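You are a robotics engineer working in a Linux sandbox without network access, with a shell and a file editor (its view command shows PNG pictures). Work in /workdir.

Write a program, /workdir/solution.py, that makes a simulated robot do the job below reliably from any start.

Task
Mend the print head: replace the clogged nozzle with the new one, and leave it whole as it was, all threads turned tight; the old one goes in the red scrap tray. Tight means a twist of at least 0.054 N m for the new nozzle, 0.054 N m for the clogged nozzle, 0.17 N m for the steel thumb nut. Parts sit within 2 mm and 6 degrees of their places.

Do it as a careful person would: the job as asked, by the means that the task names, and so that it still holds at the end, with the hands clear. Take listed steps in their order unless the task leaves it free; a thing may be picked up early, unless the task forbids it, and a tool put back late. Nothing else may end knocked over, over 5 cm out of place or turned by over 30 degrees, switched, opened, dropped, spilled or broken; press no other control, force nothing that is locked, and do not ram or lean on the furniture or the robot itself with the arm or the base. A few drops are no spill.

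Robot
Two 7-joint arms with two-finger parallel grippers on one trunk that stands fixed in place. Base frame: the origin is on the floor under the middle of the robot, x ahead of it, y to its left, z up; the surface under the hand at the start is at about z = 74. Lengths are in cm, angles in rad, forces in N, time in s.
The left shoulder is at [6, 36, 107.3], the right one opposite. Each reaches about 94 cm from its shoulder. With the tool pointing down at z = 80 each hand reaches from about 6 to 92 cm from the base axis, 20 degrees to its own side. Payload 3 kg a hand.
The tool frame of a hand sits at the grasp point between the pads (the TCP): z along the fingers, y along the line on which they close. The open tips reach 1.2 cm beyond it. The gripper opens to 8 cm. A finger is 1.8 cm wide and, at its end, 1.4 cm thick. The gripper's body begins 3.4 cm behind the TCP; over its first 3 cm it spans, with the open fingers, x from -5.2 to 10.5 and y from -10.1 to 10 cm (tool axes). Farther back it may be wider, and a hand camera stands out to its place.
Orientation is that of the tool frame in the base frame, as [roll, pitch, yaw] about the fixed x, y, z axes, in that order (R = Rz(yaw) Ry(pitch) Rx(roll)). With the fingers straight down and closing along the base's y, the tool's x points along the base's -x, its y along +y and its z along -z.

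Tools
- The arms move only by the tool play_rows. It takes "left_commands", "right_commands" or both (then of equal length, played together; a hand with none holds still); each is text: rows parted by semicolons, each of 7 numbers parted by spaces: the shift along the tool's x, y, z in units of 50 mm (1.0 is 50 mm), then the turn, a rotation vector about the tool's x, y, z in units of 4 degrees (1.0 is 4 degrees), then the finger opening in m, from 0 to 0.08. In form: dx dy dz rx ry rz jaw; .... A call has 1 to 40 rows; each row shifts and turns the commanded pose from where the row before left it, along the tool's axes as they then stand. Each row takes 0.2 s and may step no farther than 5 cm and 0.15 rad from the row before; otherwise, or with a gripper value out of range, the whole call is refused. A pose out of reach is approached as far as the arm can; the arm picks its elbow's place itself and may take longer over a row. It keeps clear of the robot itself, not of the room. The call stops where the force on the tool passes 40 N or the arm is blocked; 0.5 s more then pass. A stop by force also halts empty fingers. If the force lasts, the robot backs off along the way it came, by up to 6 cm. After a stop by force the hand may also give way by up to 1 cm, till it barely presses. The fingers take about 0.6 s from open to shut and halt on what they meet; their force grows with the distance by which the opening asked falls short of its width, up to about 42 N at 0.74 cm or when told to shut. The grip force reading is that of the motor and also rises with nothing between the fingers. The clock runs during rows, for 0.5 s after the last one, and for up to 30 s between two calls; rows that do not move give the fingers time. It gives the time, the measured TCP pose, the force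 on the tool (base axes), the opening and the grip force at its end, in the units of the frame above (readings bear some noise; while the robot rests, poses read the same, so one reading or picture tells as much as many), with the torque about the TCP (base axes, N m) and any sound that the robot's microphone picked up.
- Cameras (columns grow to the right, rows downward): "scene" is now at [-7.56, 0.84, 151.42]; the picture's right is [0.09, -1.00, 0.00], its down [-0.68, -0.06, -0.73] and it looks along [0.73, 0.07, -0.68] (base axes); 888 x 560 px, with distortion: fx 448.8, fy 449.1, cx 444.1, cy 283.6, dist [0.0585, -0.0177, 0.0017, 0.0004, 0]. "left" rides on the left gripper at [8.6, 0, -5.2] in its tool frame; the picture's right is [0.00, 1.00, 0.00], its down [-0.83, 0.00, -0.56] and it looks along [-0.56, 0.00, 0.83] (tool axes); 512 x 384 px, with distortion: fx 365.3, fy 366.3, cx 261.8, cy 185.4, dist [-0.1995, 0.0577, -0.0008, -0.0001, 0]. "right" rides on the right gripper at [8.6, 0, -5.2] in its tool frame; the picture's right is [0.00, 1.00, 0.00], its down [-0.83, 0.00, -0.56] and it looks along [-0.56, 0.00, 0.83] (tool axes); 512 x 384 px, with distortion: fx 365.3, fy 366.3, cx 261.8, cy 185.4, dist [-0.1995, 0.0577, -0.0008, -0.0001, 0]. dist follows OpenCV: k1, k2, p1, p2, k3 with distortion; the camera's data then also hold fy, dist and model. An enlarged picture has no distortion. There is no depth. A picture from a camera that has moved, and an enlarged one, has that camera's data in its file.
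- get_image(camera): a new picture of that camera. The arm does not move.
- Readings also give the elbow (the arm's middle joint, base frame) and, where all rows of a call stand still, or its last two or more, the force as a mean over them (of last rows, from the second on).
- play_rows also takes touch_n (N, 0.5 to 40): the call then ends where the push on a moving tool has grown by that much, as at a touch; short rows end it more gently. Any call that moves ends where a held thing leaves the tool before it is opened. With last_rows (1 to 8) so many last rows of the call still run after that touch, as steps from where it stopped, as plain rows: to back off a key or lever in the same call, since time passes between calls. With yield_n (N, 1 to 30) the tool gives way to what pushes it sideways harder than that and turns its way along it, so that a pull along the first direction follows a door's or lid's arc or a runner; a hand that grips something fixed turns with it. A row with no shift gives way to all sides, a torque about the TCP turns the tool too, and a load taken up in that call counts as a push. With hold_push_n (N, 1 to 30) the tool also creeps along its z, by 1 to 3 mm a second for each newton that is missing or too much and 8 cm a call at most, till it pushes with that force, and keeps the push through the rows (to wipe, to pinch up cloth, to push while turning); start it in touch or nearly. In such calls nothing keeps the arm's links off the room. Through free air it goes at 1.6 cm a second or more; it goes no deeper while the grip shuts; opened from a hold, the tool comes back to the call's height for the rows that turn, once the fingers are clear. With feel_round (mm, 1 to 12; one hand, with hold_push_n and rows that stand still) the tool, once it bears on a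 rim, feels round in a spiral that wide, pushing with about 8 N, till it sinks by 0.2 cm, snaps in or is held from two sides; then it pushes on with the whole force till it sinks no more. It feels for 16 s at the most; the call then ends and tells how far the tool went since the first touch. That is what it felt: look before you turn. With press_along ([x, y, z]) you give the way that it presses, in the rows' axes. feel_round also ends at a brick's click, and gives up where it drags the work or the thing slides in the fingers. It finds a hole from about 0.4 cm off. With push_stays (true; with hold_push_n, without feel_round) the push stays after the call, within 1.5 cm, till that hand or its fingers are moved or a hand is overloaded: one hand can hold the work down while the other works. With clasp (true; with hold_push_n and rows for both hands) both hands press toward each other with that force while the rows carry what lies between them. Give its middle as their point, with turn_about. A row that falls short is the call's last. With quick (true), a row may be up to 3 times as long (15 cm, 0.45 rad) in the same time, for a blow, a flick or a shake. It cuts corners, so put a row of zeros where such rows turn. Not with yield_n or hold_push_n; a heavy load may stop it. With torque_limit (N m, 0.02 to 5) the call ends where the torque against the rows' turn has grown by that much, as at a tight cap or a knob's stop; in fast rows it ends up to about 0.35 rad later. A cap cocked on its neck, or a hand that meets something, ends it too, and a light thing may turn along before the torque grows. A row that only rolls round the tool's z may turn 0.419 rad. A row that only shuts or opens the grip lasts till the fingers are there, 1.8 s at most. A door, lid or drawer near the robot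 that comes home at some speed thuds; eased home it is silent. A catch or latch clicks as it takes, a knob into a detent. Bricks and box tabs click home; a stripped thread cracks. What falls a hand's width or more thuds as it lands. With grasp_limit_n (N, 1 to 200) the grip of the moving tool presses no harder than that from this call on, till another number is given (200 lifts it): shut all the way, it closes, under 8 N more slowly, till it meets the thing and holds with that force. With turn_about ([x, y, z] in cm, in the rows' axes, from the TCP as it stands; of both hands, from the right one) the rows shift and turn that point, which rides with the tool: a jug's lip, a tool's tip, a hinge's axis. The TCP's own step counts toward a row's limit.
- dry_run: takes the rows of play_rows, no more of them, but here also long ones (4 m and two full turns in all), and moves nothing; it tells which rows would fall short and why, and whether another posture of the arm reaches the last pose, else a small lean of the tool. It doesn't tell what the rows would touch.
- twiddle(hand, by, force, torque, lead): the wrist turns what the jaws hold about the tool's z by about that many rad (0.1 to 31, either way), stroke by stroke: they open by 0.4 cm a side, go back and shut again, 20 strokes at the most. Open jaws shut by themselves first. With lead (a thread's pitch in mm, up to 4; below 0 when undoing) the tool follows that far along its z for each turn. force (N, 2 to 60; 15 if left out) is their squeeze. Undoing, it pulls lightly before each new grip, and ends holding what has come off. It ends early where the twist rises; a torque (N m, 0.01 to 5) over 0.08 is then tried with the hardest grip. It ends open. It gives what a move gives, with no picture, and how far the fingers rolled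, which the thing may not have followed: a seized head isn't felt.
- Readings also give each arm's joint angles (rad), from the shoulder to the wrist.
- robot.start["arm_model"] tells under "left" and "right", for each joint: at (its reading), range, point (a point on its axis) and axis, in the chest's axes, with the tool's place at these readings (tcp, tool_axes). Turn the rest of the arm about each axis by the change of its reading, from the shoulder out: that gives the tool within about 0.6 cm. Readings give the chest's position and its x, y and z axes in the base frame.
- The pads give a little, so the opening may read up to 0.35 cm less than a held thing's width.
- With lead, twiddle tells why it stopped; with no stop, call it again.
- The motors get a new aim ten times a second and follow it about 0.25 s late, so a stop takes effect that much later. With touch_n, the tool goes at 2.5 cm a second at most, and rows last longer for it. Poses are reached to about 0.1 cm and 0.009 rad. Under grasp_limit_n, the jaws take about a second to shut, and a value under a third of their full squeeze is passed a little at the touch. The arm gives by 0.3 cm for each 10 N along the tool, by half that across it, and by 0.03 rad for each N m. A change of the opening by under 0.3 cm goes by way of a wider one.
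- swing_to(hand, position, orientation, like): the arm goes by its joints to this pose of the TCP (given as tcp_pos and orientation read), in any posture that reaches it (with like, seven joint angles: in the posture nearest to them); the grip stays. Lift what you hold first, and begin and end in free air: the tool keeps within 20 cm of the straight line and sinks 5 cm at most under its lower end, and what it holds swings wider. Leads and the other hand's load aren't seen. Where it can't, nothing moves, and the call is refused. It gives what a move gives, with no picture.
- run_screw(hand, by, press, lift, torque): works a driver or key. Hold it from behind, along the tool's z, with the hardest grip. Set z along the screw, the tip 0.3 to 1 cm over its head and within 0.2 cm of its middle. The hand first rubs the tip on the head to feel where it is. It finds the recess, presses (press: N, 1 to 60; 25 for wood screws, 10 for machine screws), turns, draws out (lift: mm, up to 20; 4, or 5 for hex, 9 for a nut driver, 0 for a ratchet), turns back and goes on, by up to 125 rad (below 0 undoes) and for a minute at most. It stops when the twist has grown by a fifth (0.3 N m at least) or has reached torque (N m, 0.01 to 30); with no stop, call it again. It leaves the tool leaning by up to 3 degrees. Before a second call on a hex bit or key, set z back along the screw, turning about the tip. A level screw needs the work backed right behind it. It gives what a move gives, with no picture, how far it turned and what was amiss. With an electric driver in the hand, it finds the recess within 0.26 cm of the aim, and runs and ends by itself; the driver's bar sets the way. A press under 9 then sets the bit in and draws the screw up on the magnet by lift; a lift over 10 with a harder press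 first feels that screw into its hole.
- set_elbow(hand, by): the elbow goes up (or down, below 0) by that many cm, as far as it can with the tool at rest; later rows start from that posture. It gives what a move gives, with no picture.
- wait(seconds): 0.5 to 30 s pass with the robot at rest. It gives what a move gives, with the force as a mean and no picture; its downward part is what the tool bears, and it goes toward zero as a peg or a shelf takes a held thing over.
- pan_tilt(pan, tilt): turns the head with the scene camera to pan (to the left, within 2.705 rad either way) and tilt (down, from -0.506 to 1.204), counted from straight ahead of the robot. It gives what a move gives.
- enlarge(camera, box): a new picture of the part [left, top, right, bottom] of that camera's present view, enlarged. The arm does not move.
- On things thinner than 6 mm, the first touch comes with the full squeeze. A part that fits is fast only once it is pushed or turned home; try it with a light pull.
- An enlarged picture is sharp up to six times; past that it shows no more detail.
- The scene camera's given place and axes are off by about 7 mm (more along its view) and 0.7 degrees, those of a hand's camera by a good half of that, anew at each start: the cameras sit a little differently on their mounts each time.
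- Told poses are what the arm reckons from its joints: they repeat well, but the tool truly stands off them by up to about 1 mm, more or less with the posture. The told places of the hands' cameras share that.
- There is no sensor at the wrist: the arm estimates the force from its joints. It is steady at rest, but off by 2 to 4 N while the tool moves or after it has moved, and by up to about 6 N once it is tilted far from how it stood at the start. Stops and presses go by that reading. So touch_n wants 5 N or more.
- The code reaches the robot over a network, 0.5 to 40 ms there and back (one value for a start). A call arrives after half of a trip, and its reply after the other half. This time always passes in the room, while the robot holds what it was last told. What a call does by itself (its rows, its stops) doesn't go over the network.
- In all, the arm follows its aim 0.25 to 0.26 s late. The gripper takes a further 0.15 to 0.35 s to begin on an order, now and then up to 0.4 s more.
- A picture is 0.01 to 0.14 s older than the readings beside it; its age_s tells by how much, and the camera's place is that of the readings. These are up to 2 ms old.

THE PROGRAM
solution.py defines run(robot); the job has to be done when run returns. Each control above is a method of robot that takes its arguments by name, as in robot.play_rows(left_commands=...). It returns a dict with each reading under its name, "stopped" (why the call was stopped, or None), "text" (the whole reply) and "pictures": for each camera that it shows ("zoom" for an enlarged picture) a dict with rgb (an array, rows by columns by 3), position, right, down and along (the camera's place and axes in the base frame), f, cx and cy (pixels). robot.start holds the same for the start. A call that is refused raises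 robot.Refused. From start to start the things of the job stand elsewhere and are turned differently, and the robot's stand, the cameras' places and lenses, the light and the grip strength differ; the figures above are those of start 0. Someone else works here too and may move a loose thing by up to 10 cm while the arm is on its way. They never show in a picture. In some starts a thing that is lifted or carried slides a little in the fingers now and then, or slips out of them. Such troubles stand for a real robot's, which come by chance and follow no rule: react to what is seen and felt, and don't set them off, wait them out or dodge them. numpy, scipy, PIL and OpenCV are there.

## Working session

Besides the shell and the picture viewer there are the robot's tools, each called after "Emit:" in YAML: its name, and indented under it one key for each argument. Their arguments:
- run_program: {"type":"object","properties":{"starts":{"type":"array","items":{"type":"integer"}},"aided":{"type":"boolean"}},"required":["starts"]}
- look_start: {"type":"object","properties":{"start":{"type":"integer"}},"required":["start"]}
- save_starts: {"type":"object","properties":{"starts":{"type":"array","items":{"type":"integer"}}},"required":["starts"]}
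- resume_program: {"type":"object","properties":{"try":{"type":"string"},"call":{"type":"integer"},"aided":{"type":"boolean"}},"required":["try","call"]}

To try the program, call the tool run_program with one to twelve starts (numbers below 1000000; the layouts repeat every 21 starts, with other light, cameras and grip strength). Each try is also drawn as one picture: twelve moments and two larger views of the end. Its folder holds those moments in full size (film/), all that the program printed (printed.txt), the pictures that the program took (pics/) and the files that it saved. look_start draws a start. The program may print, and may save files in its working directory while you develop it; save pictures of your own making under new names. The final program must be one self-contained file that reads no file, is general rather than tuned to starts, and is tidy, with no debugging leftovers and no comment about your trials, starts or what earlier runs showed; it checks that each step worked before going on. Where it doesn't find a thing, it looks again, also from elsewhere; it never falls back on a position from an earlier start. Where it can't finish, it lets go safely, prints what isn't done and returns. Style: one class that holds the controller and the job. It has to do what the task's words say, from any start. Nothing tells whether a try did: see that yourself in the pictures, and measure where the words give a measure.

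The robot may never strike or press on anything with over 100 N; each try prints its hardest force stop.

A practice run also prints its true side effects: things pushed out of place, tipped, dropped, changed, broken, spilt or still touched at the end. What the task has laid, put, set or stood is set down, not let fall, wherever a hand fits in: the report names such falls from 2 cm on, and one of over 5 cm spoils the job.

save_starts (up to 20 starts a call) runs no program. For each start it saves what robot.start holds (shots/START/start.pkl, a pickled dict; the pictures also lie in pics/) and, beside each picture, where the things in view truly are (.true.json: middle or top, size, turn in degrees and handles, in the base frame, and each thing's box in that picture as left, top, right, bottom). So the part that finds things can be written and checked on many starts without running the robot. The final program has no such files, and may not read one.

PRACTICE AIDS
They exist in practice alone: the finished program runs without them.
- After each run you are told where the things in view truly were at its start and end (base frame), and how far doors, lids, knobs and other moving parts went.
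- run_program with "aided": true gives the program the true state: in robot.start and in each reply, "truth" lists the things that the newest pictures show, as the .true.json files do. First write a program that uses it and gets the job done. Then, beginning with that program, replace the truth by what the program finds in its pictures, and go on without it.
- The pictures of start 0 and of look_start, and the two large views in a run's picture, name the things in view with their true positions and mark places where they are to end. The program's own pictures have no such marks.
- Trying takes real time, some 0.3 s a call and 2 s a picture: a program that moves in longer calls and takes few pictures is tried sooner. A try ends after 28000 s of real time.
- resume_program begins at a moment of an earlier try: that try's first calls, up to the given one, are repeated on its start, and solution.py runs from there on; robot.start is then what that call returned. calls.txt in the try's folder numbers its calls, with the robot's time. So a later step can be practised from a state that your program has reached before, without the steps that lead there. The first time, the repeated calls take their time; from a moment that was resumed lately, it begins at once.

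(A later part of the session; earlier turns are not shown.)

```bash
cd /workdir; cat src/0_head.py
```

```text
"""Replaces the clogged nozzle of a print head and puts the head together again.

Lengths are in cm, angles in rad. A pose is a pair (position, rotation matrix).
"""
from contextlib import suppress
from functools import lru_cache, partial
from itertools import product
from types import SimpleNamespace as Record

import cv2
import numpy as np
from numpy.lib.stride_tricks import sliding_window_view
from scipy.ndimage import distance_transform_edt, map_coordinates, median_filter
from scipy.optimize import least_squares
from scipy.spatial.transform import Rotation

DEG = np.pi / 180
UP = np.array([0.0, 0.0, 1.0])
SIDE = {'left': -1, 'right': 1}
BENCH = 74.0                # rough height of the work surface; a touch refines it
YAWS = np.arange(0, 360, 10) * DEG
ATTEMPTS = 12
NUDGES = (0, 0), (0.12, 0), (-0.12, 0), (0, 0.1), (0, -0.1), (0.25, 0), (-0.25, 0), (0.4, 0)
CELL = 0.5                  # grid of the chart of obstacles
LIKELY, SURE = 0.28, 0.45   # scores of a search
ANY, STEEL, BLACK, RED, ORANGE, BRASS, BLUE, PURPLE, SOOT, TAPE = range(10)


# ---------------------------------------------------------------- geometry

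def vec(*values):
    return np.array(values, float)


def turn(rotvec):
    return cv2.Rodrigues(np.asarray(rotvec, float))[0]


def angle_between(a, b):
    return np.linalg.norm(Rotation.from_matrix(a.T @ b).as_rotvec())


def wrap(angle, period=2 * np.pi):
    return (angle + period / 2) % period - period / 2


def heading(direction):
    return np.arctan2(direction[1], direction[0])


def attitude(yaw, pitch=0.0, roll=0.0):
    """Tool axes. At yaw 0 the camera is on the robot's side; a pitch raises it, a roll tips the closing line."""
    return turn(yaw * UP) @ np.diag([-1.0, 1.0, -1.0]) @ turn([roll, 0, 0]) @ turn([0, pitch, 0])


def station_at(position, yaw=0.0, pitch=0.0, roll=0.0):
    """A station is a hand's position and its three angles."""
    return np.r_[position, yaw, pitch, roll]


def pose_of(station):
    return station[:3].copy(), attitude(*station[3:])


def raised(station, height):
    return station + station_at(height * UP)


def drawn_back(station, height):
    """The station raised within the plane between its fingers, so that neither comes to hide what lies there."""
    across = attitude(*station[3:])[:, 1]
    way = UP - across[2] * across
    return station + station_at(height * way / way[2])


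def between(start, goal, step, angle_step=0.13):
    """The stations on a straight way, without its start."""
    change = goal - start
    count = int(max(np.linalg.norm(change[:3]) / step, np.abs(change[3:]).sum() / angle_step)) + 1
    return [start + change * (k + 1) / count for k in range(count)]


def to_world(pose, points):
    return points @ pose[1].T + pose[0]


def to_local(pose, points):
    return (points - pose[0]) @ pose[1]


def compose(pose, inner):
    return to_world(pose, inner[0]), pose[1] @ inner[1]


def relative(pose, other):
    return to_local(pose, other[0]), pose[1].T @ other[1]


def cylinder(r, z0, z1, colour=ANY, x=0, y=0, top=None):
    return x, y, 0, 0, r, r if top is None else top, z0, z1, colour


def block(x0, x1, y0, y1, z0, z1, colour=ANY, r=0):
    return (x0 + x1) / 2, (y0 + y1) / 2, (x1 - x0) / 2 - r, (y1 - y0) / 2 - r, r, r, z0, z1, colour


def shape(solids, holes=(), name='', **facts):
    """Solids are upright prisms with rounded corners; holes are flat ones that only add an edge."""
    return Record(name=name, solids=np.array(solids, float), holes=np.array(holes, float).reshape(-1, 9), **facts)


def distances(solids, points):
    """Signed distance from each point to each of the solids."""
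    x, y, half_x, half_y, r0, r1, z0, z1 = solids.T[:8].astype(np.float32)
    px, py, pz = np.moveaxis(points.astype(np.float32)[..., None], -2, 0)
    qx, qy = np.abs(px - x) - half_x, np.abs(py - y) - half_y
    radius = r0 + (r1 - r0) * np.clip((pz - z0) / (z1 - z0 + 1e-6), 0, 1)
    flat = np.hypot(np.maximum(qx, 0), np.maximum(qy, 0)) + np.minimum(np.maximum(qx, qy), 0) - radius
    tall = np.maximum(z0 - pz, pz - z1)
    return np.hypot(np.maximum(flat, 0), np.maximum(tall, 0)) + np.minimum(np.maximum(flat, tall), 0)


def distance(solids, points):
    return distances(solids, points).min(-1, initial=np.inf)


def rim(solid, step, level):
    """Points and tangents round a solid, at a level from 0 (foot) to 1 (top)."""
    return traced_rim(tuple(solid), step, level)


@lru_cache(maxsize=None)
def traced_rim(solid, step, level):
    x, y, half_x, half_y, r0, r1, z0, z1 = solid[:8]
    points, tangents = [], []
    for k, signs in enumerate(((1, 1), (-1, 1), (-1, -1), (1, -1))):
        corner = vec(x, y) + vec(half_x, half_y) * signs
        arc, side = max(3, int(1.6 * r0 / step)) if r0 else 1, int(2 * (half_x, half_y)[k % 2] / step)
        a = np.r_[k + (np.arange(arc) + 0.5) / arc, np.full(side, k + 1)] * np.pi / 2
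        run = np.r_[np.zeros(arc), (np.arange(side) + 0.5) / max(side, 1) * 2 * (half_x, half_y)[k % 2]]
        along = np.c_[-np.sin(a), np.cos(a)]
        points.append(corner + (r0 + level * (r1 - r0)) * np.c_[np.cos(a), np.sin(a)] + run[:, None] * along)
        tangents.append(along)
    points, tangents = np.vstack(points), np.vstack(tangents)
    return np.c_[points, np.full(len(points), z0 + level * (z1 - z0))], np.c_[tangents, np.zeros(len(points))]


def outline(thing, eye, step):
    """Points and tangents of the edges that a shape may show to an eye, in its own frame."""
    edges = [rim(hole, step / 2, 1) for hole in thing.holes]
    for solid in thing.solids:
        foot, top = rim(solid, step, 0), rim(solid, step, 1)
        edges += [foot, top]
        bearing = wrap(heading((foot[0] - eye).T) - heading(solid[:2] - eye[:2]))
        count = int((solid[7] - solid[6]) / step)
        for k in (bearing.argmin(), bearing.argmax()) if count else ():
            rise = top[0][k] - foot[0][k]
            edges.append((foot[0][k] + np.outer((np.arange(count) + 0.5) / count, rise),
                          np.tile(rise / np.linalg.norm(rise), (count, 1))))
    return [np.vstack(column) for column in zip(*edges)]


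def skin(thing, step):
    """Points spread over the faces of a shape, and the colour that each should have."""
    points, colours = [], []
    for solid in thing.solids:
        count = max(1, int((solid[7] - solid[6]) / step))
        rings = [rim(solid, step, (k + 0.5) / count)[0] for k in range(count)]
        for level in (0, 1):
            edge = rim(solid, step, level)[0]
            rings += [edge.mean(0) + share * (edge - edge.mean(0))[::skip] for share, skip in ((0.8, 1), (0.5, 2))]
        points += rings
        colours += [solid[8]] * sum(map(len, rings))
    points, colours = np.vstack(points), np.array(colours, int)
    keep = distance(thing.holes, points) > 0.05
    return points[keep], colours[keep]


def hidden(bodies, eye, points):
    """Which points lie behind one of the bodies, each a pair (shape, pose), as seen from the eye."""
    covered = np.zeros(len(points), bool)
    if not len(points):
        return covered
    sight = eye - points
    sight = sight / np.linalg.norm(sight, axis=1)[:, None]
    probes = points + sight * np.r_[np.arange(0.06, 0.8, 0.12), np.arange(0.8, 8, 0.3)][:, None, None]
    middles = probes.mean(1)
    spreads = np.linalg.norm(probes - middles[:, None], axis=2).max(1)
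    for thing, pose in bodies:
        near = distances(thing.solids, to_local(pose, middles)) < spreads[:, None]
        if near.any():
            tested = to_local(pose, probes[near.any(1)][:, ~covered])
            covered[~covered] = (distance(thing.solids[near.any(0)], tested) < -0.02).any(0)
    return covered


# ---------------------------------------------------------------- the things

def nozzle(name, colour):
    return shape([cylinder(0.245, 0, 2.18, STEEL), cylinder(0.73, 2.18, 3.09, colour),
                  cylinder(0.36, 3.09, 3.5, colour), cylinder(0.36, 3.5, 4.02, colour, top=0.13)],
                 name=name, colour=colour, size=4.0, seat=vec(0, 0, 4.4), grip=vec(0, 0, 2.63), depth=0.85,
                 width=1.41, opening=2.3, squeeze=20, lead=0.1, turns=4.0, stroke=193 * DEG, teeth=14, wrench=30,
                 band=0.9, entry=2.1, slack=0.9, span=(-50, 70), tilts=(0, 90))


OLD = nozzle('clogged nozzle', SOOT)
NEW = nozzle('new nozzle', BRASS)
NUT = shape([cylinder(0.8, 0, 0.85, STEEL), cylinder(1.18, 0.85, 1.9, STEEL)],
            [cylinder(0.28, 1.9, 1.9), cylinder(0.28, 0, 0)],
            name='thumb nut', colour=STEEL, size=2.6, seat=vec(0, -5, 6.6), grip=vec(0, 0, 1.38), depth=0.55,
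            width=2.3, opening=3.1, squeeze=20, lead=0.08, turns=6.25, stroke=101 * DEG, teeth=16, wrench=40,
            band=1.05, entry=1.0, slack=0.25, span=(-25, 50), tilts=(0, 180, 90, 64))
COVER = shape([cylinder(1.3, 0, 2.3, BLUE)], [cylinder(0.5, 2.3, 2.3), cylinder(1.0, 0, 0)],
              name='heater cover', colour=BLUE, size=3.0, seat=vec(0, 0, 5.5), grip=vec(0, 0, 1.4), depth=0.6,
              width=2.55, opening=3.6, squeeze=15, lead=0, turns=0,
              band=1.8, entry=2.9, slack=0.2, span=(-25, 50), tilts=(0, 180, 90))
DUCT = shape([cylinder(2.09, 0, 2, ORANGE), block(-0.8, 0.8, -5.8, 4.3, 0, 0.4, ORANGE),
              block(1.5, 2.97, -0.86, 0.86, 0, 1.37, ORANGE)],
             [cylinder(0.87, 2, 2), cylinder(0.32, 0.4, 0.4, y=-5), cylinder(0.43, 0.4, 0.4, y=3.5),
              cylinder(1.6, 0, 0)],
             name='cooling duct', colour=ORANGE, size=10.0, seat=vec(0, 0, 6.2), grip=vec(0.45, 0, 1.4), depth=0.6,
             width=5.03, opening=6.5, squeeze=20, lead=0, turns=0,
             band=1.2, entry=2.2, slack=0.2, span=(-40, 80), tilts=(0, 180))
TRAY = shape([block(-4.3, 4.3, -5.3, 5.3, 0, 0.4, RED, r=1)]
             + [block(x - 0.15, x + 0.15, -4.9, 4.9, 0, 2.5, RED) for x in (-4.15, 4.15)]
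             + [block(-3.9, 3.9, y - 0.15, y + 0.15, 0, 2.5, RED) for y in (-5.15, 5.15)],
             name='scrap tray', colour=RED, size=11.0, grip=vec(0, 0, 1.3), tilts=(0,))
FRAME = shape([block(-3.96, 5.36, -6.16, 6.16, 0, 0.6, PURPLE, r=0.2), block(-2.2, 2.2, -5.8, 4.28, 2.5, 2.75, STEEL),
               block(2.28, 4.17, -1.75, 1.75, 0.6, 4), block(-1.67, 1.67, 2.82, 4.18, 2.75, 6.13, BLACK, r=0.15),
               cylinder(0.33, 6.2, 6.95, STEEL, y=3.5), cylinder(0.78, 2.8, 6.2, BLACK, y=-5),
               cylinder(0.24, 6.2, 7.3, STEEL, y=-5), cylinder(1.38, 3, 5.1, RED), cylinder(1.25, 5.3, 5.5, STEEL),
               cylinder(1, 5.5, 6.5, BRASS), block(-1.9, 4.2, 2.18, 2.88, 0.6, 2, PURPLE),
               block(-1.9, 4.2, -2.88, -2.18, 0.6, 2, PURPLE)],
              [cylinder(0.29, 6.5, 6.5)], name='print head')
THINGS = {thing.name: thing for thing in (OLD, NEW, NUT, COVER, DUCT, TRAY)}


def assembly(parts):
    """The print head with these parts in their seats."""
    def seated(rows, part):
        return rows + np.r_[part.seat[:2], 0, 0, 0, 0, part.seat[2], part.seat[2], 0]
    return shape(np.vstack([FRAME.solids] + [seated(part.solids, part) for part in parts]),
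                 np.vstack([FRAME.holes] + [seated(part.holes, part) for part in parts]),
                 name=FRAME.name, colour=ORANGE, size=13.0, grip=vec(0, 0, 7.3), tilts=(0,))


@lru_cache(maxsize=None)
def gripper(opening):
    """The hand in its tool frame."""
    solids = [block(-1.9, 1.9, -10.1, 10.1, -4.4, -3.4), block(-3.1, 3.1, -10.1, 10.1, -11.3, -4.4),
              block(-5.2, -2.8, -2.2, 2.2, -8.2, -4.4), block(7.6, 10.5, -1.5, 1.5, -8.3, -5.1),
              cylinder(4.6, -17, -11.3), cylinder(6, -26, -17)]
    for side in (-1, 1):
        for inner, outer, z0, z1 in ((0, 1.4, -0.6, 1.2), (0.2, 2, -1.4, -0.6), (0.5, 2.7, -3.4, -1.4)):
            solids.append(block(-0.95, 0.95, *sorted(side * (opening / 2 + vec(inner, outer))), z0, z1))
    return shape(solids)


def wire(thing, step):
    """Points along the foot, waist and top of each solid."""
    return np.vstack([rim(solid, max(step, solid[2:5].max() / 8), level)[0]
                      for solid in thing.solids for level in (0, 0.5, 1)])


def orientations(thing, tilts):
    """Rotations that give a thing each of these tilts (degrees) toward every side."""
    def yaws(tilt):
        return YAWS[:18 if thing is TRAY else None] if thing.size > 5 else YAWS[::2] if tilt % 180 else [0]
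    return [turn(yaw * UP) @ turn([0, tilt * DEG, 0]) for tilt in tilts for yaw in yaws(tilt)]


def grip_height(thing, axes):
    """How high the thing's grip point is over its lowest point."""
    return -((wire(thing, 0.3) - thing.grip) @ axes[2]).min()


def placed(thing, point, axes):
    """The pose that has the thing's grip point at this point."""
    return point - axes @ thing.grip, axes


def spun(thing, pose, rotvec):
    """The pose after a turn about the thing's grip point."""
    pivot, spin = to_world(pose, thing.grip), turn(rotvec)
    return pivot + spin @ (pose[0] - pivot), spin @ pose[1]


def grip_yaws(part, pose):
    """The yaws of a hand whose fingers close across the part."""
    if part is DUCT:
        return heading(pose[1][:, 0]) + vec(90, -90) * DEG
    return YAWS if abs(pose[1][2, 2]) > 0.98 else heading(pose[1][:, 2]) + vec(0, 180) * DEG


def squared(part, pose, width):
    """A part's pose in the tool frame between shut pads: centred, and no more askew than their opening allows."""
    across = pose[1][:, 0] if part is DUCT else np.cross(pose[1][:, 2], np.cross([0, 1, 0], pose[1][:, 2]))
    skew = np.cross(across, [0, np.sign(across[1]), 0]) / np.linalg.norm(across)
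    allowed = max(0, width - part.width - 0.06) / (0.7 * part.band)
    pose = spun(part, pose, skew * max(0, 1 - allowed / (np.linalg.norm(skew) + 1e-9)))
    return pose[0] - to_world(pose, part.grip) * [0, 1, 0], pose[1]


def purchase(part, pose):
    """The length of the part's gripping band that lies well between the pads, from its pose in the tool frame."""
    x, _, z = to_world(pose, part.grip + np.linspace(-0.5, 0.5, 11)[:, None] * part.band * UP).T
    return part.band * np.clip((0.85 - np.maximum(np.abs(x), np.abs(z - 0.3))) / 0.25, 0, 1).mean()


def upright_pitch(axis):
    """The hand's pitch at which a part stands upright, given the part's axis in the tool frame."""
    return np.arctan2(axis[0], -axis[2])


# ---------------------------------------------------------------- pictures

def make_view(picture, tool=np.eye(3), fix=np.zeros(6)):
    """A pinhole picture; fix is the camera's error of place and turn, in the axes of tool."""
    rgb = np.asarray(picture['rgb'])
    axes = np.array([picture['right'], picture['down'], picture['along']], float).T
    view = Record(rgb=rgb, tone=cv2.GaussianBlur(np.sqrt(rgb.astype(np.float32)), (0, 0), 1), tool=tool,
                  told=(vec(*picture['position']), axes), f=picture['f'], centre=vec(picture['cx'], picture['cy']),
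                  blockers=[])
    return corrected(view, fix)


def corrected(view, fix):
    view.pose = view.told[0] + view.tool @ fix[:3], turn(view.tool @ fix[3:]) @ view.told[1]
< truncated lines 330-403 >
    reach = int(radius * scale * shrink) + 1
    half = reach + int(thing.size * scale * shrink) + 4
    origin = project(view, centre) * shrink - half
    warp = np.array([[shrink, 0, -origin[0]], [0, shrink, -origin[1]]])
    shifts = np.arange(-reach, reach + 1)

    def window(image):
        soft = cv2.GaussianBlur(image.astype(np.float32), (0, 0), 0.5 / shrink)
        return cv2.warpAffine(soft, warp, (2 * half + 1,) * 2)

    def patches(image, pixels):
        u, v = np.clip(np.round(pixels * shrink - origin).astype(int), reach, 2 * half - reach).T
        return sliding_window_view(image, (len(shifts),) * 2)[v - reach, u - reach]

    tone, inside = window(view.tone), cv2.erode(window(np.ones(view.rgb.shape[:2])), np.ones((3, 3))) > 0.99
    gx, gy = (cv2.Sobel(tone, -1, *order) / 4 for order in ((1, 0), (0, 1)))
    field = ((gx + 1j * gy) ** 2).sum(-1) * inside
    field = np.complex64(field / (np.abs(field) + 0.15))
    faces, colours = skin(thing, thing.size / 10)
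    masks = {colour: window(palette(view)[colour]) for colour in set(colours) - {ANY}}
    fresh, own = window(fresh_colour(view, thing)), colours == thing.colour
    compass = np.c_[np.cos(YAWS[::2]), np.sin(YAWS[::2])]
    for pose in poses:
        points, tangents = visible_edges(view, thing, pose, thing.size / 20)
        shown = in_view(view, thing, pose, faces) & (colours != ANY)
        if len(points) < 12 or (shown & own).sum() < 3:
            yield 0.0, pose
            continue
        pixels, normals = edge_normals(view, pose, points, tangents)
        edges = (patches(field, pixels) * np.complex64((normals @ [1, -1j]) ** 2)[:, None, None]).real
        sectors = np.array_split(heading(normals.T * np.sign(normals[:, 1])).argsort(), 3)
        score = np.maximum(edges.mean(0) + np.min([edges[sector].mean(0) for sector in sectors], 0), 0) / 2
        pixels = project(view, to_world(pose, faces))
        if thing.colour != STEEL:
            ring = pixels[own][(pixels[own] @ compass.T).argmax(0)] + (0.08 * thing.size * scale + 1) * compass
            score = ((score + 0.3) / 1.3 * (1 - patches(fresh, ring).mean(0)) ** 2
                     * np.minimum(1, 3 * patches(fresh, pixels[shown & own]).mean(0)))
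        score *= sum(patches(mask, pixels[shown & (colours == colour)]).sum(0)
                     for colour, mask in masks.items()) / shown.sum() * min(1, 4 * shown.mean())
        row, column = np.unravel_index(score.argmax(), score.shape)
        centre = to_world(pose, thing.grip)
        moved = on_plane(view, project(view, centre) + shifts[[column, row]] / shrink, centre[2])
        yield float(score[row, column]), placed(thing, moved, pose[1])


def best_of(results):
    return max(results, key=lambda result: result[0])


def search(view, thing, poses, radius):
    return best_of(matches(view, thing, poses, radius))


def match_edges(view, thing, pose, reach):
    """Pairs the shape's visible edge points with the picture's edges within reach of them."""
    points, tangents = visible_edges(view, thing, pose, min(thing.size / 30, 0.2))
    pixels, normals = edge_normals(view, pose, points, tangents)
    scale = pixels_per_cm(view, pose[0])
    span = max(3, int(reach * scale))
    steps = np.arange(-span - 1, span + 2)
    lines = pixels[:, None] + normals[:, None] * steps[:, None]
    inside = ((lines > 1) & (lines < vec(*view.rgb.shape[1::-1]) - 2)).all((1, 2))
    points, pixels, normals, lines = points[inside], pixels[inside], normals[inside], lines[inside]
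    if len(points) < 12:
        return None
    profile = sum(cv2.remap(view.tone, np.float32(lines + aside * normals[:, None, ::-1] * [1, -1]), None,
                            cv2.INTER_LINEAR) for aside in (-2, 0, 2)) / 3
    slope, steps = np.linalg.norm(profile[:, 2:] - profile[:, :-2], axis=-1), steps[1:-1]
    peak = np.pad((slope[:, 1:-1] >= slope[:, 2:]) & (slope[:, 1:-1] >= slope[:, :-2]), ((0, 0), (1, 1)))
    merit = peak * np.minimum(slope, 2.5) * np.exp(-(steps / span) ** 2)
    k = np.clip(merit.argmax(1), 1, len(steps) - 2)
    before, at, after = (slope[np.arange(len(k)), k + offset] for offset in (-1, 0, 1))
    offset = steps[k] + np.clip(0.5 * (before - after) / np.minimum(before - 2 * at + after, -1e-6), -0.5, 0.5)
    strength = at * (merit.max(1) > 0)
    return Record(view=view, points=points, pixels=pixels + normals * offset[:, None], normals=normals, scale=scale,
                  weight=np.clip(strength - 0.15, 0, 1), strong=strength > 0.3)


def misfit(pairs, pose):
    """How far each edge point is from its edge in the picture, in cm."""
    return ((project(pairs.view, to_world(pose, pairs.points)) - pairs.pixels) * pairs.normals).sum(1) / pairs.scale


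def softened(gaps):
    """Errors with less weight on the large ones, which mostly come from wrong pairs."""
    return np.sign(gaps) * np.sqrt(np.log1p(gaps ** 2))


def fit(views, thing, pose, freedom, axes=np.eye(3), reaches=(0.25, 0.12, 0.06, 0.06)):
    """Pulls a pose onto the pictures' edges; gives (share of the edges that agree, pose).

    freedom is the likely error along and about the given axes; 0 holds that direction fixed.
    """
    freedom = np.array(freedom, float)
    free = freedom > 0

    def moved(values):
        change = np.zeros(6)
        change[free] = values * freedom[free]
        position, turned = spun(thing, pose, axes @ change[3:])
        return position + axes @ change[:3], turned

    values = np.zeros(free.sum())
    for reach in reaches:
        found = [pairs for pairs in (match_edges(view, thing, moved(values), reach) for view in views) if pairs]
        if not found:
            return 0.0, pose

        def errors(trial):
            gaps = np.concatenate([pairs.weight * misfit(pairs, moved(trial)) for pairs in found]) / (reach / 4)
            return np.r_[softened(gaps) * reach / 0.2, trial]
        values = least_squares(errors, values, max_nfev=12).x
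    agree = np.concatenate([pairs.strong & (np.abs(misfit(pairs, moved(values))) < 0.04 + 1 / pairs.scale)
                            for pairs in found])
    return agree.mean(), moved(values)


def adjust(views, thing, poses, rough, height_error):
    """Finds a hand camera's error and the pose of an upright thing together, from its pose in each view.

    The thing's breadth is left a little free, since rounded edges make it look narrower than its shape.
    """
    def place(values, breadth=1.0):
        return rough[0] + values[6:9], turn(values[9] * UP) @ rough[1] * [breadth, breadth, 1]

    values, likely = np.zeros(11), vec(0.5, 0.5, 0.5, 0.005, 0.005, 0.005, 9, 9, height_error, 1, 0.02) / 8
    for reach in (0.1, 0.12, 0.06, 0.06):
        found = [pairs for pairs in map(partial(match_edges, reach=reach), views, [thing] * len(views), poses) if pairs]

        def errors(trial):
            for view in views:
                corrected(view, trial[:6])
            gaps = np.concatenate([pairs.weight * misfit(pairs, place(trial, 1 + trial[10])) for pairs in found])
            return np.r_[softened(gaps / 0.02), trial / likely]
        values = least_squares(errors, values, x_scale='jac').x
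        errors(values)
        poses = [place(values)] * len(views)
    return values[:6], place(values)


def crossing(views, points):
    """Where the lines of sight through these points come nearest to each other, and by how far they miss."""
    rays = [point - view.pose[0] for view, point in zip(views, points)]
    across = [np.eye(3) - np.outer(ray, ray) / (ray @ ray) for ray in rays]
    middle = np.linalg.solve(sum(across), sum(map(np.dot, across, points)))
    return middle, np.linalg.norm(across[0] @ (middle - points[0]))


def judged(views, part, pose):
    """Fits a part's pose, and takes a tilt near one of its resting tilts to be that; gives (confidence, pose)."""
    share, pose = fit(views, part, pose, (0.3, 0.3, 0.3, 0.1, 0.1, 0.1 * (part is DUCT)))
    gap = min(vec(*part.tilts) * DEG - np.arccos(np.clip(pose[1][2, 2], -1, 1)), key=abs)
    if abs(gap) < 8 * DEG:
        pose = spun(part, pose, gap * turn(heading(pose[1][:, 2]) * UP)[:, 1])
        share, pose = fit(views, part, pose, (0.1, 0.1, 0.1, 0, 0, 0.02), reaches=(0.1, 0.06))
    score = np.mean([search(view, part, [pose], 0.1)[0] for view in views])
    return share * min(1, score / 0.35) - 0.05 * (abs(gap) > 8 * DEG), pose


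def locate(views, part, centre):
    """Finds a part near a point in views from two sides, however it is turned; gives (confidence, pose)."""
    if part is DUCT:
        spins = [spin @ turn([lean * DEG, 0, 0]) for spin in orientations(part, part.tilts) for lean in (0, -20, 20)]
    else:
        spins = orientations(part, part.tilts + (30, 60, 120, 150))
    for radius in (1.5 if part is NUT else 3, 0.8):
        trials = []
        for hits in zip(*(matches(view, part, [placed(part, centre, spin) for spin in spins], radius) for view in views)):
            point, miss = crossing(views, [to_world(pose, part.grip) for _, pose in hits])
            trials.append((np.mean([score for score, _ in hits]) - 0.2 * miss, point, hits[0][1][1]))
        trials.sort(key=lambda trial: -trial[0])
        centre = trials[0][1]
    best = best_of(judged(views, part, placed(part, point, spin)) for _, point, spin in trials[:8])
    for angle in (20, 10, 10):
        if 0.25 < best[0] < 0.75:
            axes = best[1][1].T[:3 if part is DUCT else 2]
            best = best_of([best] + [judged(views, part, spun(part, best[1], angle * DEG * axis))
                                     for axis in np.vstack([axes, -axes])])
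    return best


def roughness(view):
    soft = cv2.GaussianBlur(view.tone, (0, 0), 1)
    return np.sqrt(sum((cv2.Sobel(soft, -1, *order) / 4) ** 2 for order in ((1, 0), (0, 1))).sum(-1))


def plain_bench(view):
    palette(view)
    _, sat, val = view.hsv
    plain = (sat < 0.16) & (val > 0.5) & (roughness(view) < 0.45)
    return cv2.morphologyEx(plain.astype(np.uint8), cv2.MORPH_OPEN, np.ones((3, 3)))


def silhouettes(view, bodies, margin, colours=range(TAPE)):
    """The pixels that the bodies' solids of these colours cover."""
    mask = np.zeros(view.rgb.shape[:2], np.uint8)
    for thing, pose in bodies:
        thickness = max(1, int(2 * margin * pixels_per_cm(view, pose[0])))
        for solid in thing.solids[np.isin(thing.solids[:, 8], colours)]:
            corners = to_world(pose, np.vstack([rim(solid, 1, level)[0] for level in (0, 1)]))
            if to_local(view.pose, corners)[:, 2].min() > 1:
                hull = cv2.convexHull(np.int32(project(view, corners)))
                cv2.polylines(cv2.fillConvexPoly(mask, hull, 1), [hull], True, 1, thickness)
    return mask > 0


def sample(view, mask, points, outside):
    pixels = np.float32(project(view, points)).reshape(-1, points.shape[-2], 2)
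    return cv2.remap(mask, pixels, None, cv2.INTER_NEAREST, borderValue=outside).reshape(points.shape[:-1]) > 0


def skyline(view, known, place):
    """The pixels of bare bench round a place, and a function for the greatest height that the outlines allow.

    Dark things are taken to rise straight from their foot, and sheets of paper to lean back.
    """
    eye, plain = view.pose[0], plain_bench(view)
    tape = cv2.dilate(np.uint8(palette(view)[BRASS]), np.ones((9, 9)))
    _, labels, stats, _ = cv2.connectedComponentsWithStats(plain | tape | silhouettes(view, known, 0.9), None, 4)
    large = stats[:, 4] > 150 * pixels_per_cm(view, place) ** 2
    clear = np.uint8(large[labels] & (labels > 0))
    clear = cv2.morphologyEx(cv2.dilate(clear, np.ones((5, 5))), cv2.MORPH_CLOSE, np.ones((7, 7)))
    bearings, ranges = np.arange(-70, 70, 0.25) * DEG, np.arange(35, 140, 0.4)
    ground = np.r_[eye[:2], place[2]] + ranges[:, None] * np.c_[np.cos(bearings), np.sin(bearings), 0 * bearings][:, None]
    free = sample(view, clear, ground, 0)
    pale = sample(view, np.uint8((view.hsv[1] < 0.2) & (view.hsv[2] > 0.8)), ground, 0)

    def last(marks):
        return np.maximum.accumulate(np.where(marks, ranges, 0), 1)

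    def bound(marks):
        beyond = np.minimum.accumulate(np.where(marks, ranges, 1e4)[:, ::-1], 1)[:, ::-1]
        return (eye[2] - place[2]) * (1 - ranges / beyond)

    front = last(free)
    pale &= ranges - front > 0.5
    walls = median_filter(bound(free | pale) * (last(pale) <= front), (7, 1))
    heights = np.minimum(bound(free), np.maximum(walls, 2.2 * (ranges - front)))
    heights *= (front > 0) & ~sample(view, clear, ground, 1)

    def height_at(points):
        x, y, _ = np.moveaxis(points - eye, -1, 0)
        index = [np.interp(values, axis, np.arange(len(axis)))
                 for values, axis in ((np.arctan2(y, x), bearings), (np.hypot(x, y), ranges))]
        return map_coordinates(heights, index, order=0)

    return plain & clear, height_at


def seeds(view, thing, z):
    """Pixels at which the thing may be: patches of its colour, or for bare steel, grey patches that aren't plain.

    Patches of the right size come first, and among them those nearest to the middle of the picture.
    """
    mask = np.uint8(fresh_colour(view, thing))
    if thing.colour == STEEL:
        mask &= (roughness(view) > 0.45) & ~silhouettes(view, view.blockers, 0.2, [ANY, BLACK])
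        mask &= cv2.erode(np.uint8((view.hsv[1] < 0.35) & (view.hsv[2] > 0.3) & ~view.masks[PURPLE]), np.ones((5, 5)))
        mask = cv2.morphologyEx(mask, cv2.MORPH_CLOSE, np.ones((5, 5)))
    count, labels, stats, centres = cv2.connectedComponentsWithStats(mask)
    whole, pieces = [], []
    for k in range(1, count):
        size = thing.size * pixels_per_cm(view, on_plane(view, centres[k], z))
        if not 0.01 < stats[k, 4] / size ** 2 < 6:
            continue
        if stats[k, 2:4].max() < 1.4 * size:
            (whole if stats[k, 4] > 0.04 * size ** 2 else pieces).append(centres[k])
            continue
        pixels = np.argwhere(labels == k)[:, ::-1]
        cells = (pixels // (0.6 * size)) @ [1, 1000]
        pieces += [pixels[cells == cell].mean(0) for cell in np.unique(cells) if (cells == cell).sum() > size ** 2 / 50]
    middle = vec(*mask.shape[::-1]) / 2
    return [pixel for group in (whole, pieces) for pixel in sorted(group, key=lambda at: np.linalg.norm(at - middle))]


def knurl(view, part, pose):
    """The light and dark of the teeth on the side of a part that faces the camera, by their bearing."""
    solid = part.solids[1]
    bearings = np.round(heading(view.pose[0] - pose[0]) / (10 * DEG)) * 10 * DEG + np.arange(-50, 51) * DEG
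    ring = solid[4] * np.c_[np.cos(bearings), np.sin(bearings), 0 * bearings]
    points = pose[0] + ring + (solid[6] + np.linspace(0.2, 0.8, 12)[:, None, None] * (solid[7] - solid[6])) * UP
    shade = cv2.remap(view.tone, np.float32(project(view, points)), None, cv2.INTER_LINEAR).mean((0, 2))
    return (shade * np.hanning(len(shade))) @ np.exp(1j * part.teeth * bearings) / len(shade)
```

```bash
cd /workdir; cat src/1_motion.py
```

```text
class Repair:
    """The controller of both arms, what it knows of the bench, and the job."""

    def __init__(self, robot):
        self.robot, self.now = robot, robot.start
        self.lenses = {name: make_view(picture) for name, picture in robot.start['pictures'].items()}
        self.mounts = {hand: relative(self.tool(hand), self.lenses[hand].pose) for hand in SIDE}
        self.fixes = {name: np.zeros(6) for name in self.lenses}
        self.aim = {hand: self.tool(hand) for hand in SIDE}
        self.jaw = {hand: min(self.width(hand), 8.0) for hand in SIDE}
        self.hand = None                        # the hand that is at work
        self.main = None                        # the hand that turns the threads
        self.calibrated = set()
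        self.head = vec(0, 0, BENCH), np.eye(3)
        self.mounted = [OLD, COVER, DUCT, NUT]
        self.lies = {}                          # name: pose of each loose thing
        self.missing = {}                       # name: where a thing that has to be looked for was last
        self.ruled_out = []                     # places at which the thing that is looked for is not
        self.held = None                        # the part in the hand, its width and its pose in the tool frame
        self.misses = []                        # attitudes in which the hand failed to take the present part
        self.felt = np.zeros(3)                 # how far a thread's axis is felt to be from where it was seen
        self.heard = ''                         # the sounds since this was last cleared
        self.chart = None                       # free bench and heights of unknown things

    # ------------------------------------------------------------ moving

    def tool(self, hand=None):
        hand = hand or self.hand
        return (vec(*self.now[hand + '_tcp_pos']),
                Rotation.from_euler('xyz', self.now[hand + '_orientation']).as_matrix())

    def width(self, hand=None):
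        return self.now[(hand or self.hand) + '_gripper_width']

    def shoulder(self, hand):
        return vec(*self.now['chest position']) + vec(6, -36 * SIDE[hand], 0)

    def unwound(self, hand, position, yaw):
        """The yaw within half a turn of the middle of the wrist's range, and how far from it."""
        middle = heading(position - self.shoulder(hand)) + 50 * DEG * SIDE[hand]
        return middle + wrap(yaw - middle), abs(wrap(yaw - middle))

    def station(self):
        position, axes = self.aim[self.hand]
        yaw = self.unwound(self.hand, position, heading(axes[:, 1]) - np.pi / 2)[0]
        return station_at(position, yaw, np.arctan2(axes[2, 0], -axes[2, 2]), -np.arcsin(axes[2, 1]))

    def spare_reach(self, hand, station):
        position, axes = pose_of(station)
        arm = (position - 20.7 * axes[:, 2] - self.shoulder(hand)) @ axes
        return 71.9 - np.hypot(arm[2], np.hypot(*arm[:2]) - 8.8)

    def reachable(self, station):
        """The pose of a station, leaning a little toward the shoulder where the arm would be stretched."""
        position, axes = pose_of(station)
        lean = np.clip((0.6 - self.spare_reach(self.hand, station)) / 20, 0, 3 * DEG)
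        return position, turn(-lean * turn(heading(position - self.shoulder(self.hand)) * UP)[:, 1]) @ axes

    def play(self, stations, jaws=None, **options):
        """Goes through the stations, with one row for each unless that is too long; tells whether it got to the end."""
        rows = []
        for station, jaw in zip(stations, np.broadcast_to(self.jaw[self.hand] if jaws is None else jaws, len(stations))):
            start, goal = self.aim[self.hand], self.reachable(station)
            shift, spin = relative(start, goal)
            spin = Rotation.from_matrix(spin).as_rotvec()
            count = int(max(np.linalg.norm(shift) / 4.9,
                            np.linalg.norm(spin) / (0.415 if np.hypot(*spin[:2]) < 1e-6 else 0.148))) + 1
            for k in range(count):
                numbers = np.r_[shift @ turn(spin * k / count) / count / 5, spin / count / (4 * DEG), jaw / 100]
                rows.append(' '.join('%.5f' % number for number in numbers.round(5) + 0.0))
            self.aim[self.hand], self.jaw[self.hand] = goal, jaw
        for first in range(0, len(rows), 40):
            self.now = self.robot.play_rows(**{self.hand + '_commands': ';'.join(rows[first:first + 40])}, **options)
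            stopped = self.now['stopped']
            self.heard += self.now.get('heard') or ''
            if stopped:
                self.aim[self.hand] = self.tool()
            if self.dropped() or stopped:
                return False
        return True

    def dropped(self):
        """Notices that the part has slipped out of the fingers."""
        if not self.held or self.width() > self.held.part.width - 0.3:
            return False
        self.now = self.robot.wait(seconds=1.5)
        if self.width() > 0.3:
            return False
        self.missing[self.held.part.name] = to_world(self.load_pose(), self.held.part.grip)
        self.held = None
        return True

    def load_pose(self):
        return compose(self.tool(), self.held.pose)

    def glide(self, goal, step=3.0, **options):
        return self.play(between(self.station(), goal, step), **options)

    def believe_reading(self, gain=0.8):
        """Moves the aim toward the reading, so that the next row makes up for the arm's lag."""
        aim, (position, axes) = self.aim[self.hand], self.tool()
        spin = Rotation.from_matrix(aim[1].T @ axes).as_rotvec()
        self.aim[self.hand] = aim[0] + gain * (position - aim[0]), aim[1] @ turn(gain * spin)

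    def settle(self, goal, within=0.06):
        for _ in range(2):
            position, axes = self.tool()
            if np.linalg.norm(position - goal[:3]) < within and angle_between(axes, self.reachable(goal)[1]) < within / 6:
                break
            self.believe_reading()
            self.glide(goal)

    def lower(self, goal, touch, beyond=0.0):
        """Goes down to the goal and a little beyond, or till a touch; gives the height above the goal."""
        for _ in range(3):
            before, held = self.tool()[0][2], self.held
            arrived = self.glide(raised(goal, -beyond), 0.25 if beyond else 0.5, touch_n=touch)
            left = self.tool()[0][2] - goal[2]
            if arrived or left < 0.15 or before - self.tool()[0][2] < 0.1 or self.held is not held:
                break
        return left

    def press(self, stations, force, **options):
        """Goes through the stations while the tool keeps pushing down."""
        self.play(stations, hold_push_n=force, press_along=(-UP @ self.tool()[1]).round(4).tolist(), **options)
        self.aim[self.hand] = self.tool()

    def set_jaw(self, opening, force=None):
        self.play([self.station()], opening, **({'grasp_limit_n': force} if force else {}))

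    def take_over(self, hand):
        """Puts this hand to work, after the other has gone out of the way."""
        if self.hand not in (None, hand):
            self.rest()
        self.hand = hand

    def rest(self):
        self.travel(station_at(self.shoulder(self.hand) + vec(32, -4 * SIDE[self.hand], 3)))

    # ------------------------------------------------------------ keeping clear

    def bodies(self, without=None):
        head = [(assembly([part for part in self.mounted if part is not without]), self.head)] if self.chart else []
        return head + [(THINGS[name], pose) for name, pose in self.lies.items() if THINGS[name] is not without]

    def obstacles(self, opening, without=None, load=False):
        hand, bodies = gripper(round(opening, 1)), self.bodies(without)
        points = wire(hand, 0.5)
        if load and self.held:
            points = np.vstack([points, to_world(self.held.pose, wire(self.held.part, 0.5))])
        cloud = np.vstack([to_world(pose, wire(thing, 0.3)) for thing, pose in bodies] or [0 * UP])
        return Record(hand=hand, points=points, bodies=bodies, cloud=cloud)

    def room(self, station, obstacles):
        """The gaps from the hand to the known things, to the bench, and to what the chart holds."""
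        pose = pose_of(station)
        points = to_world(pose, obstacles.points)
        low = points[points[:, 2] < self.head[0][2] + 11]
        gaps = [3.0]
        if len(low):
            near = obstacles.cloud[np.linalg.norm(obstacles.cloud - pose[0], axis=1) < 14]
            gaps += [distance(obstacles.hand.solids, to_local(pose, near)).min(initial=3)]
            gaps += [distance(thing.solids, to_local(place, low)).min() for thing, place in obstacles.bodies]
        return min(gaps), points[:, 2].min() - self.head[0][2], self.charted_gap(points).min()

    def choose(self, options, obstacles, shifts=(0 * UP,)):
        """The best of (cost, hand, station, extra) once the want of room and reach, at each shift, adds to the cost."""
        best, least = None, 30
        for cost, hand, station, extra in sorted(options, key=lambda option: option[0]):
            if cost >= least:
                break
            station[3], twist = self.unwound(hand, station[:3], station[3])
            way = [station + station_at(shift) for shift in shifts]
            spare = min(self.spare_reach(hand, stop) for stop in way)
            cost += 0.3 * max(0, 1.5 - spare) + 3 * max(0, twist - 2.3)
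            if spare < -0.4 or twist > 155 * DEG or cost >= least:
                continue
            known, bench, charted = np.min([self.room(stop, obstacles) for stop in way], 0)
            cost += 5 * max(0, 0.9 - known) ** 2 + 40 * max(0, 0.15 - bench) + 2 * max(0, 1.3 - charted) ** 2
            if cost < least:
                best, least = Record(hand=hand, station=station, extra=extra, cost=cost, gap=min(known, bench)), cost
        return best

    def travel(self, goal):
        """Goes to a station by the lowest way that is clear, turning the hand where there is room for it."""
        start, obstacles = self.station(), self.obstacles(self.width(), load=True)

        def gap(station):
            known, bench, charted = self.room(station, obstacles)
            return min(known, bench + 0.5, charted, self.spare_reach(self.hand, station) + 1.5, 1.5)

        top = max(start[2], goal[2])
        bends = [start + (goal - start) * (share if start[2] == top else 1 - share) for share in (0.3, 0.5, 0.7)]
        routes = [[goal]] + [[np.r_[bend[:2], top, bend[3:]], goal] for bend in bends]
        for back in (0, 6, 14):
            for height in (0, 1.5, 3, 7, 13):
                level = max(top, min(top, self.head[0][2] + 16) + height)
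                ends = [np.r_[end[:2], level, end[3:]] for end in (start, goal)]
                hub = min(ends, key=lambda end: np.linalg.norm(end[:2] - self.shoulder(self.hand)[:2]))[:3]
                hub = hub + back * turn(heading(self.shoulder(self.hand) - hub) * UP)[:, 0]
                routes.append([ends[0], np.r_[hub, start[3:]], np.r_[hub, goal[3:]], ends[1], goal])
        wanted, best = min(gap(start), gap(goal)) - 0.1, (-np.inf, None)
        for route in routes:
            legs = [(a, b) for a, b in zip([start] + route, route) if np.abs(a - b).max() > 1e-6]
            worst = min((gap(station) for leg in legs for station in between(*leg, 1.5, 0.15)), default=np.inf)
            if worst > best[0] + 0.05:
                best = worst, legs
            if worst >= wanted:
                break
        way = [station for leg in best[1] for station in between(*leg, 2.0 if self.held else 4.0)]
        if way and not self.play(way):
            return False
        self.settle(goal, 0.15)
        return True

    def charted_gap(self, points):
        """The distance from each point to the space that unknown things may fill; below 0 inside it."""
        if self.chart is None:
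            return np.full(len(points), 3.0)
        return map_coordinates(self.chart.field, ((points - self.chart.corner) / CELL).T, order=1, cval=3.0)

    def draw_chart(self, view):
        """Marks the free bench and the space that the things on it may fill, as the head camera sees them."""
        known = [(assembly(self.mounted), self.head)] + [(THINGS[name], pose) for name, pose in self.lies.items()]
        bare, height_at = skyline(view, known, self.head[0])
        corner = self.head[0] - vec(44, 48, 1)
        cells = corner + CELL * np.moveaxis(np.mgrid[:int(88 / CELL), :int(96 / CELL), :1][..., 0], 0, -1)
        heights = height_at(cells)[..., None]
        filled = (np.arange(-1, 32, CELL) < heights) & (heights > 0)
        field = np.where(filled, 0.5 - distance_transform_edt(filled), distance_transform_edt(~filled) - 0.5) * CELL
        self.chart = Record(view=view, bare=bare, corner=corner, field=np.float16(np.minimum(field, 3)).astype(np.float32))

    def levels(self, thing, view, pixel):
        """The heights of the faces that could bear the thing if it is seen at this pixel."""
        levels = [self.head[0][2]]
        for body, pose in self.bodies(thing) if hasattr(thing, 'width') else ():
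            for solid in body.solids[(body.solids[:, 2:4] + body.solids[:, 4:5]).min(1) > 0.7]:
                level = pose[0][2] + solid[7]
                spot = to_local(pose, on_plane(view, pixel, level + 1.2))
                if distance(solid[None], spot - 1.2 * UP) < 0.8 and distance(body.solids, spot - 0.7 * UP) > 0:
                    levels.append(level)
        return levels
```

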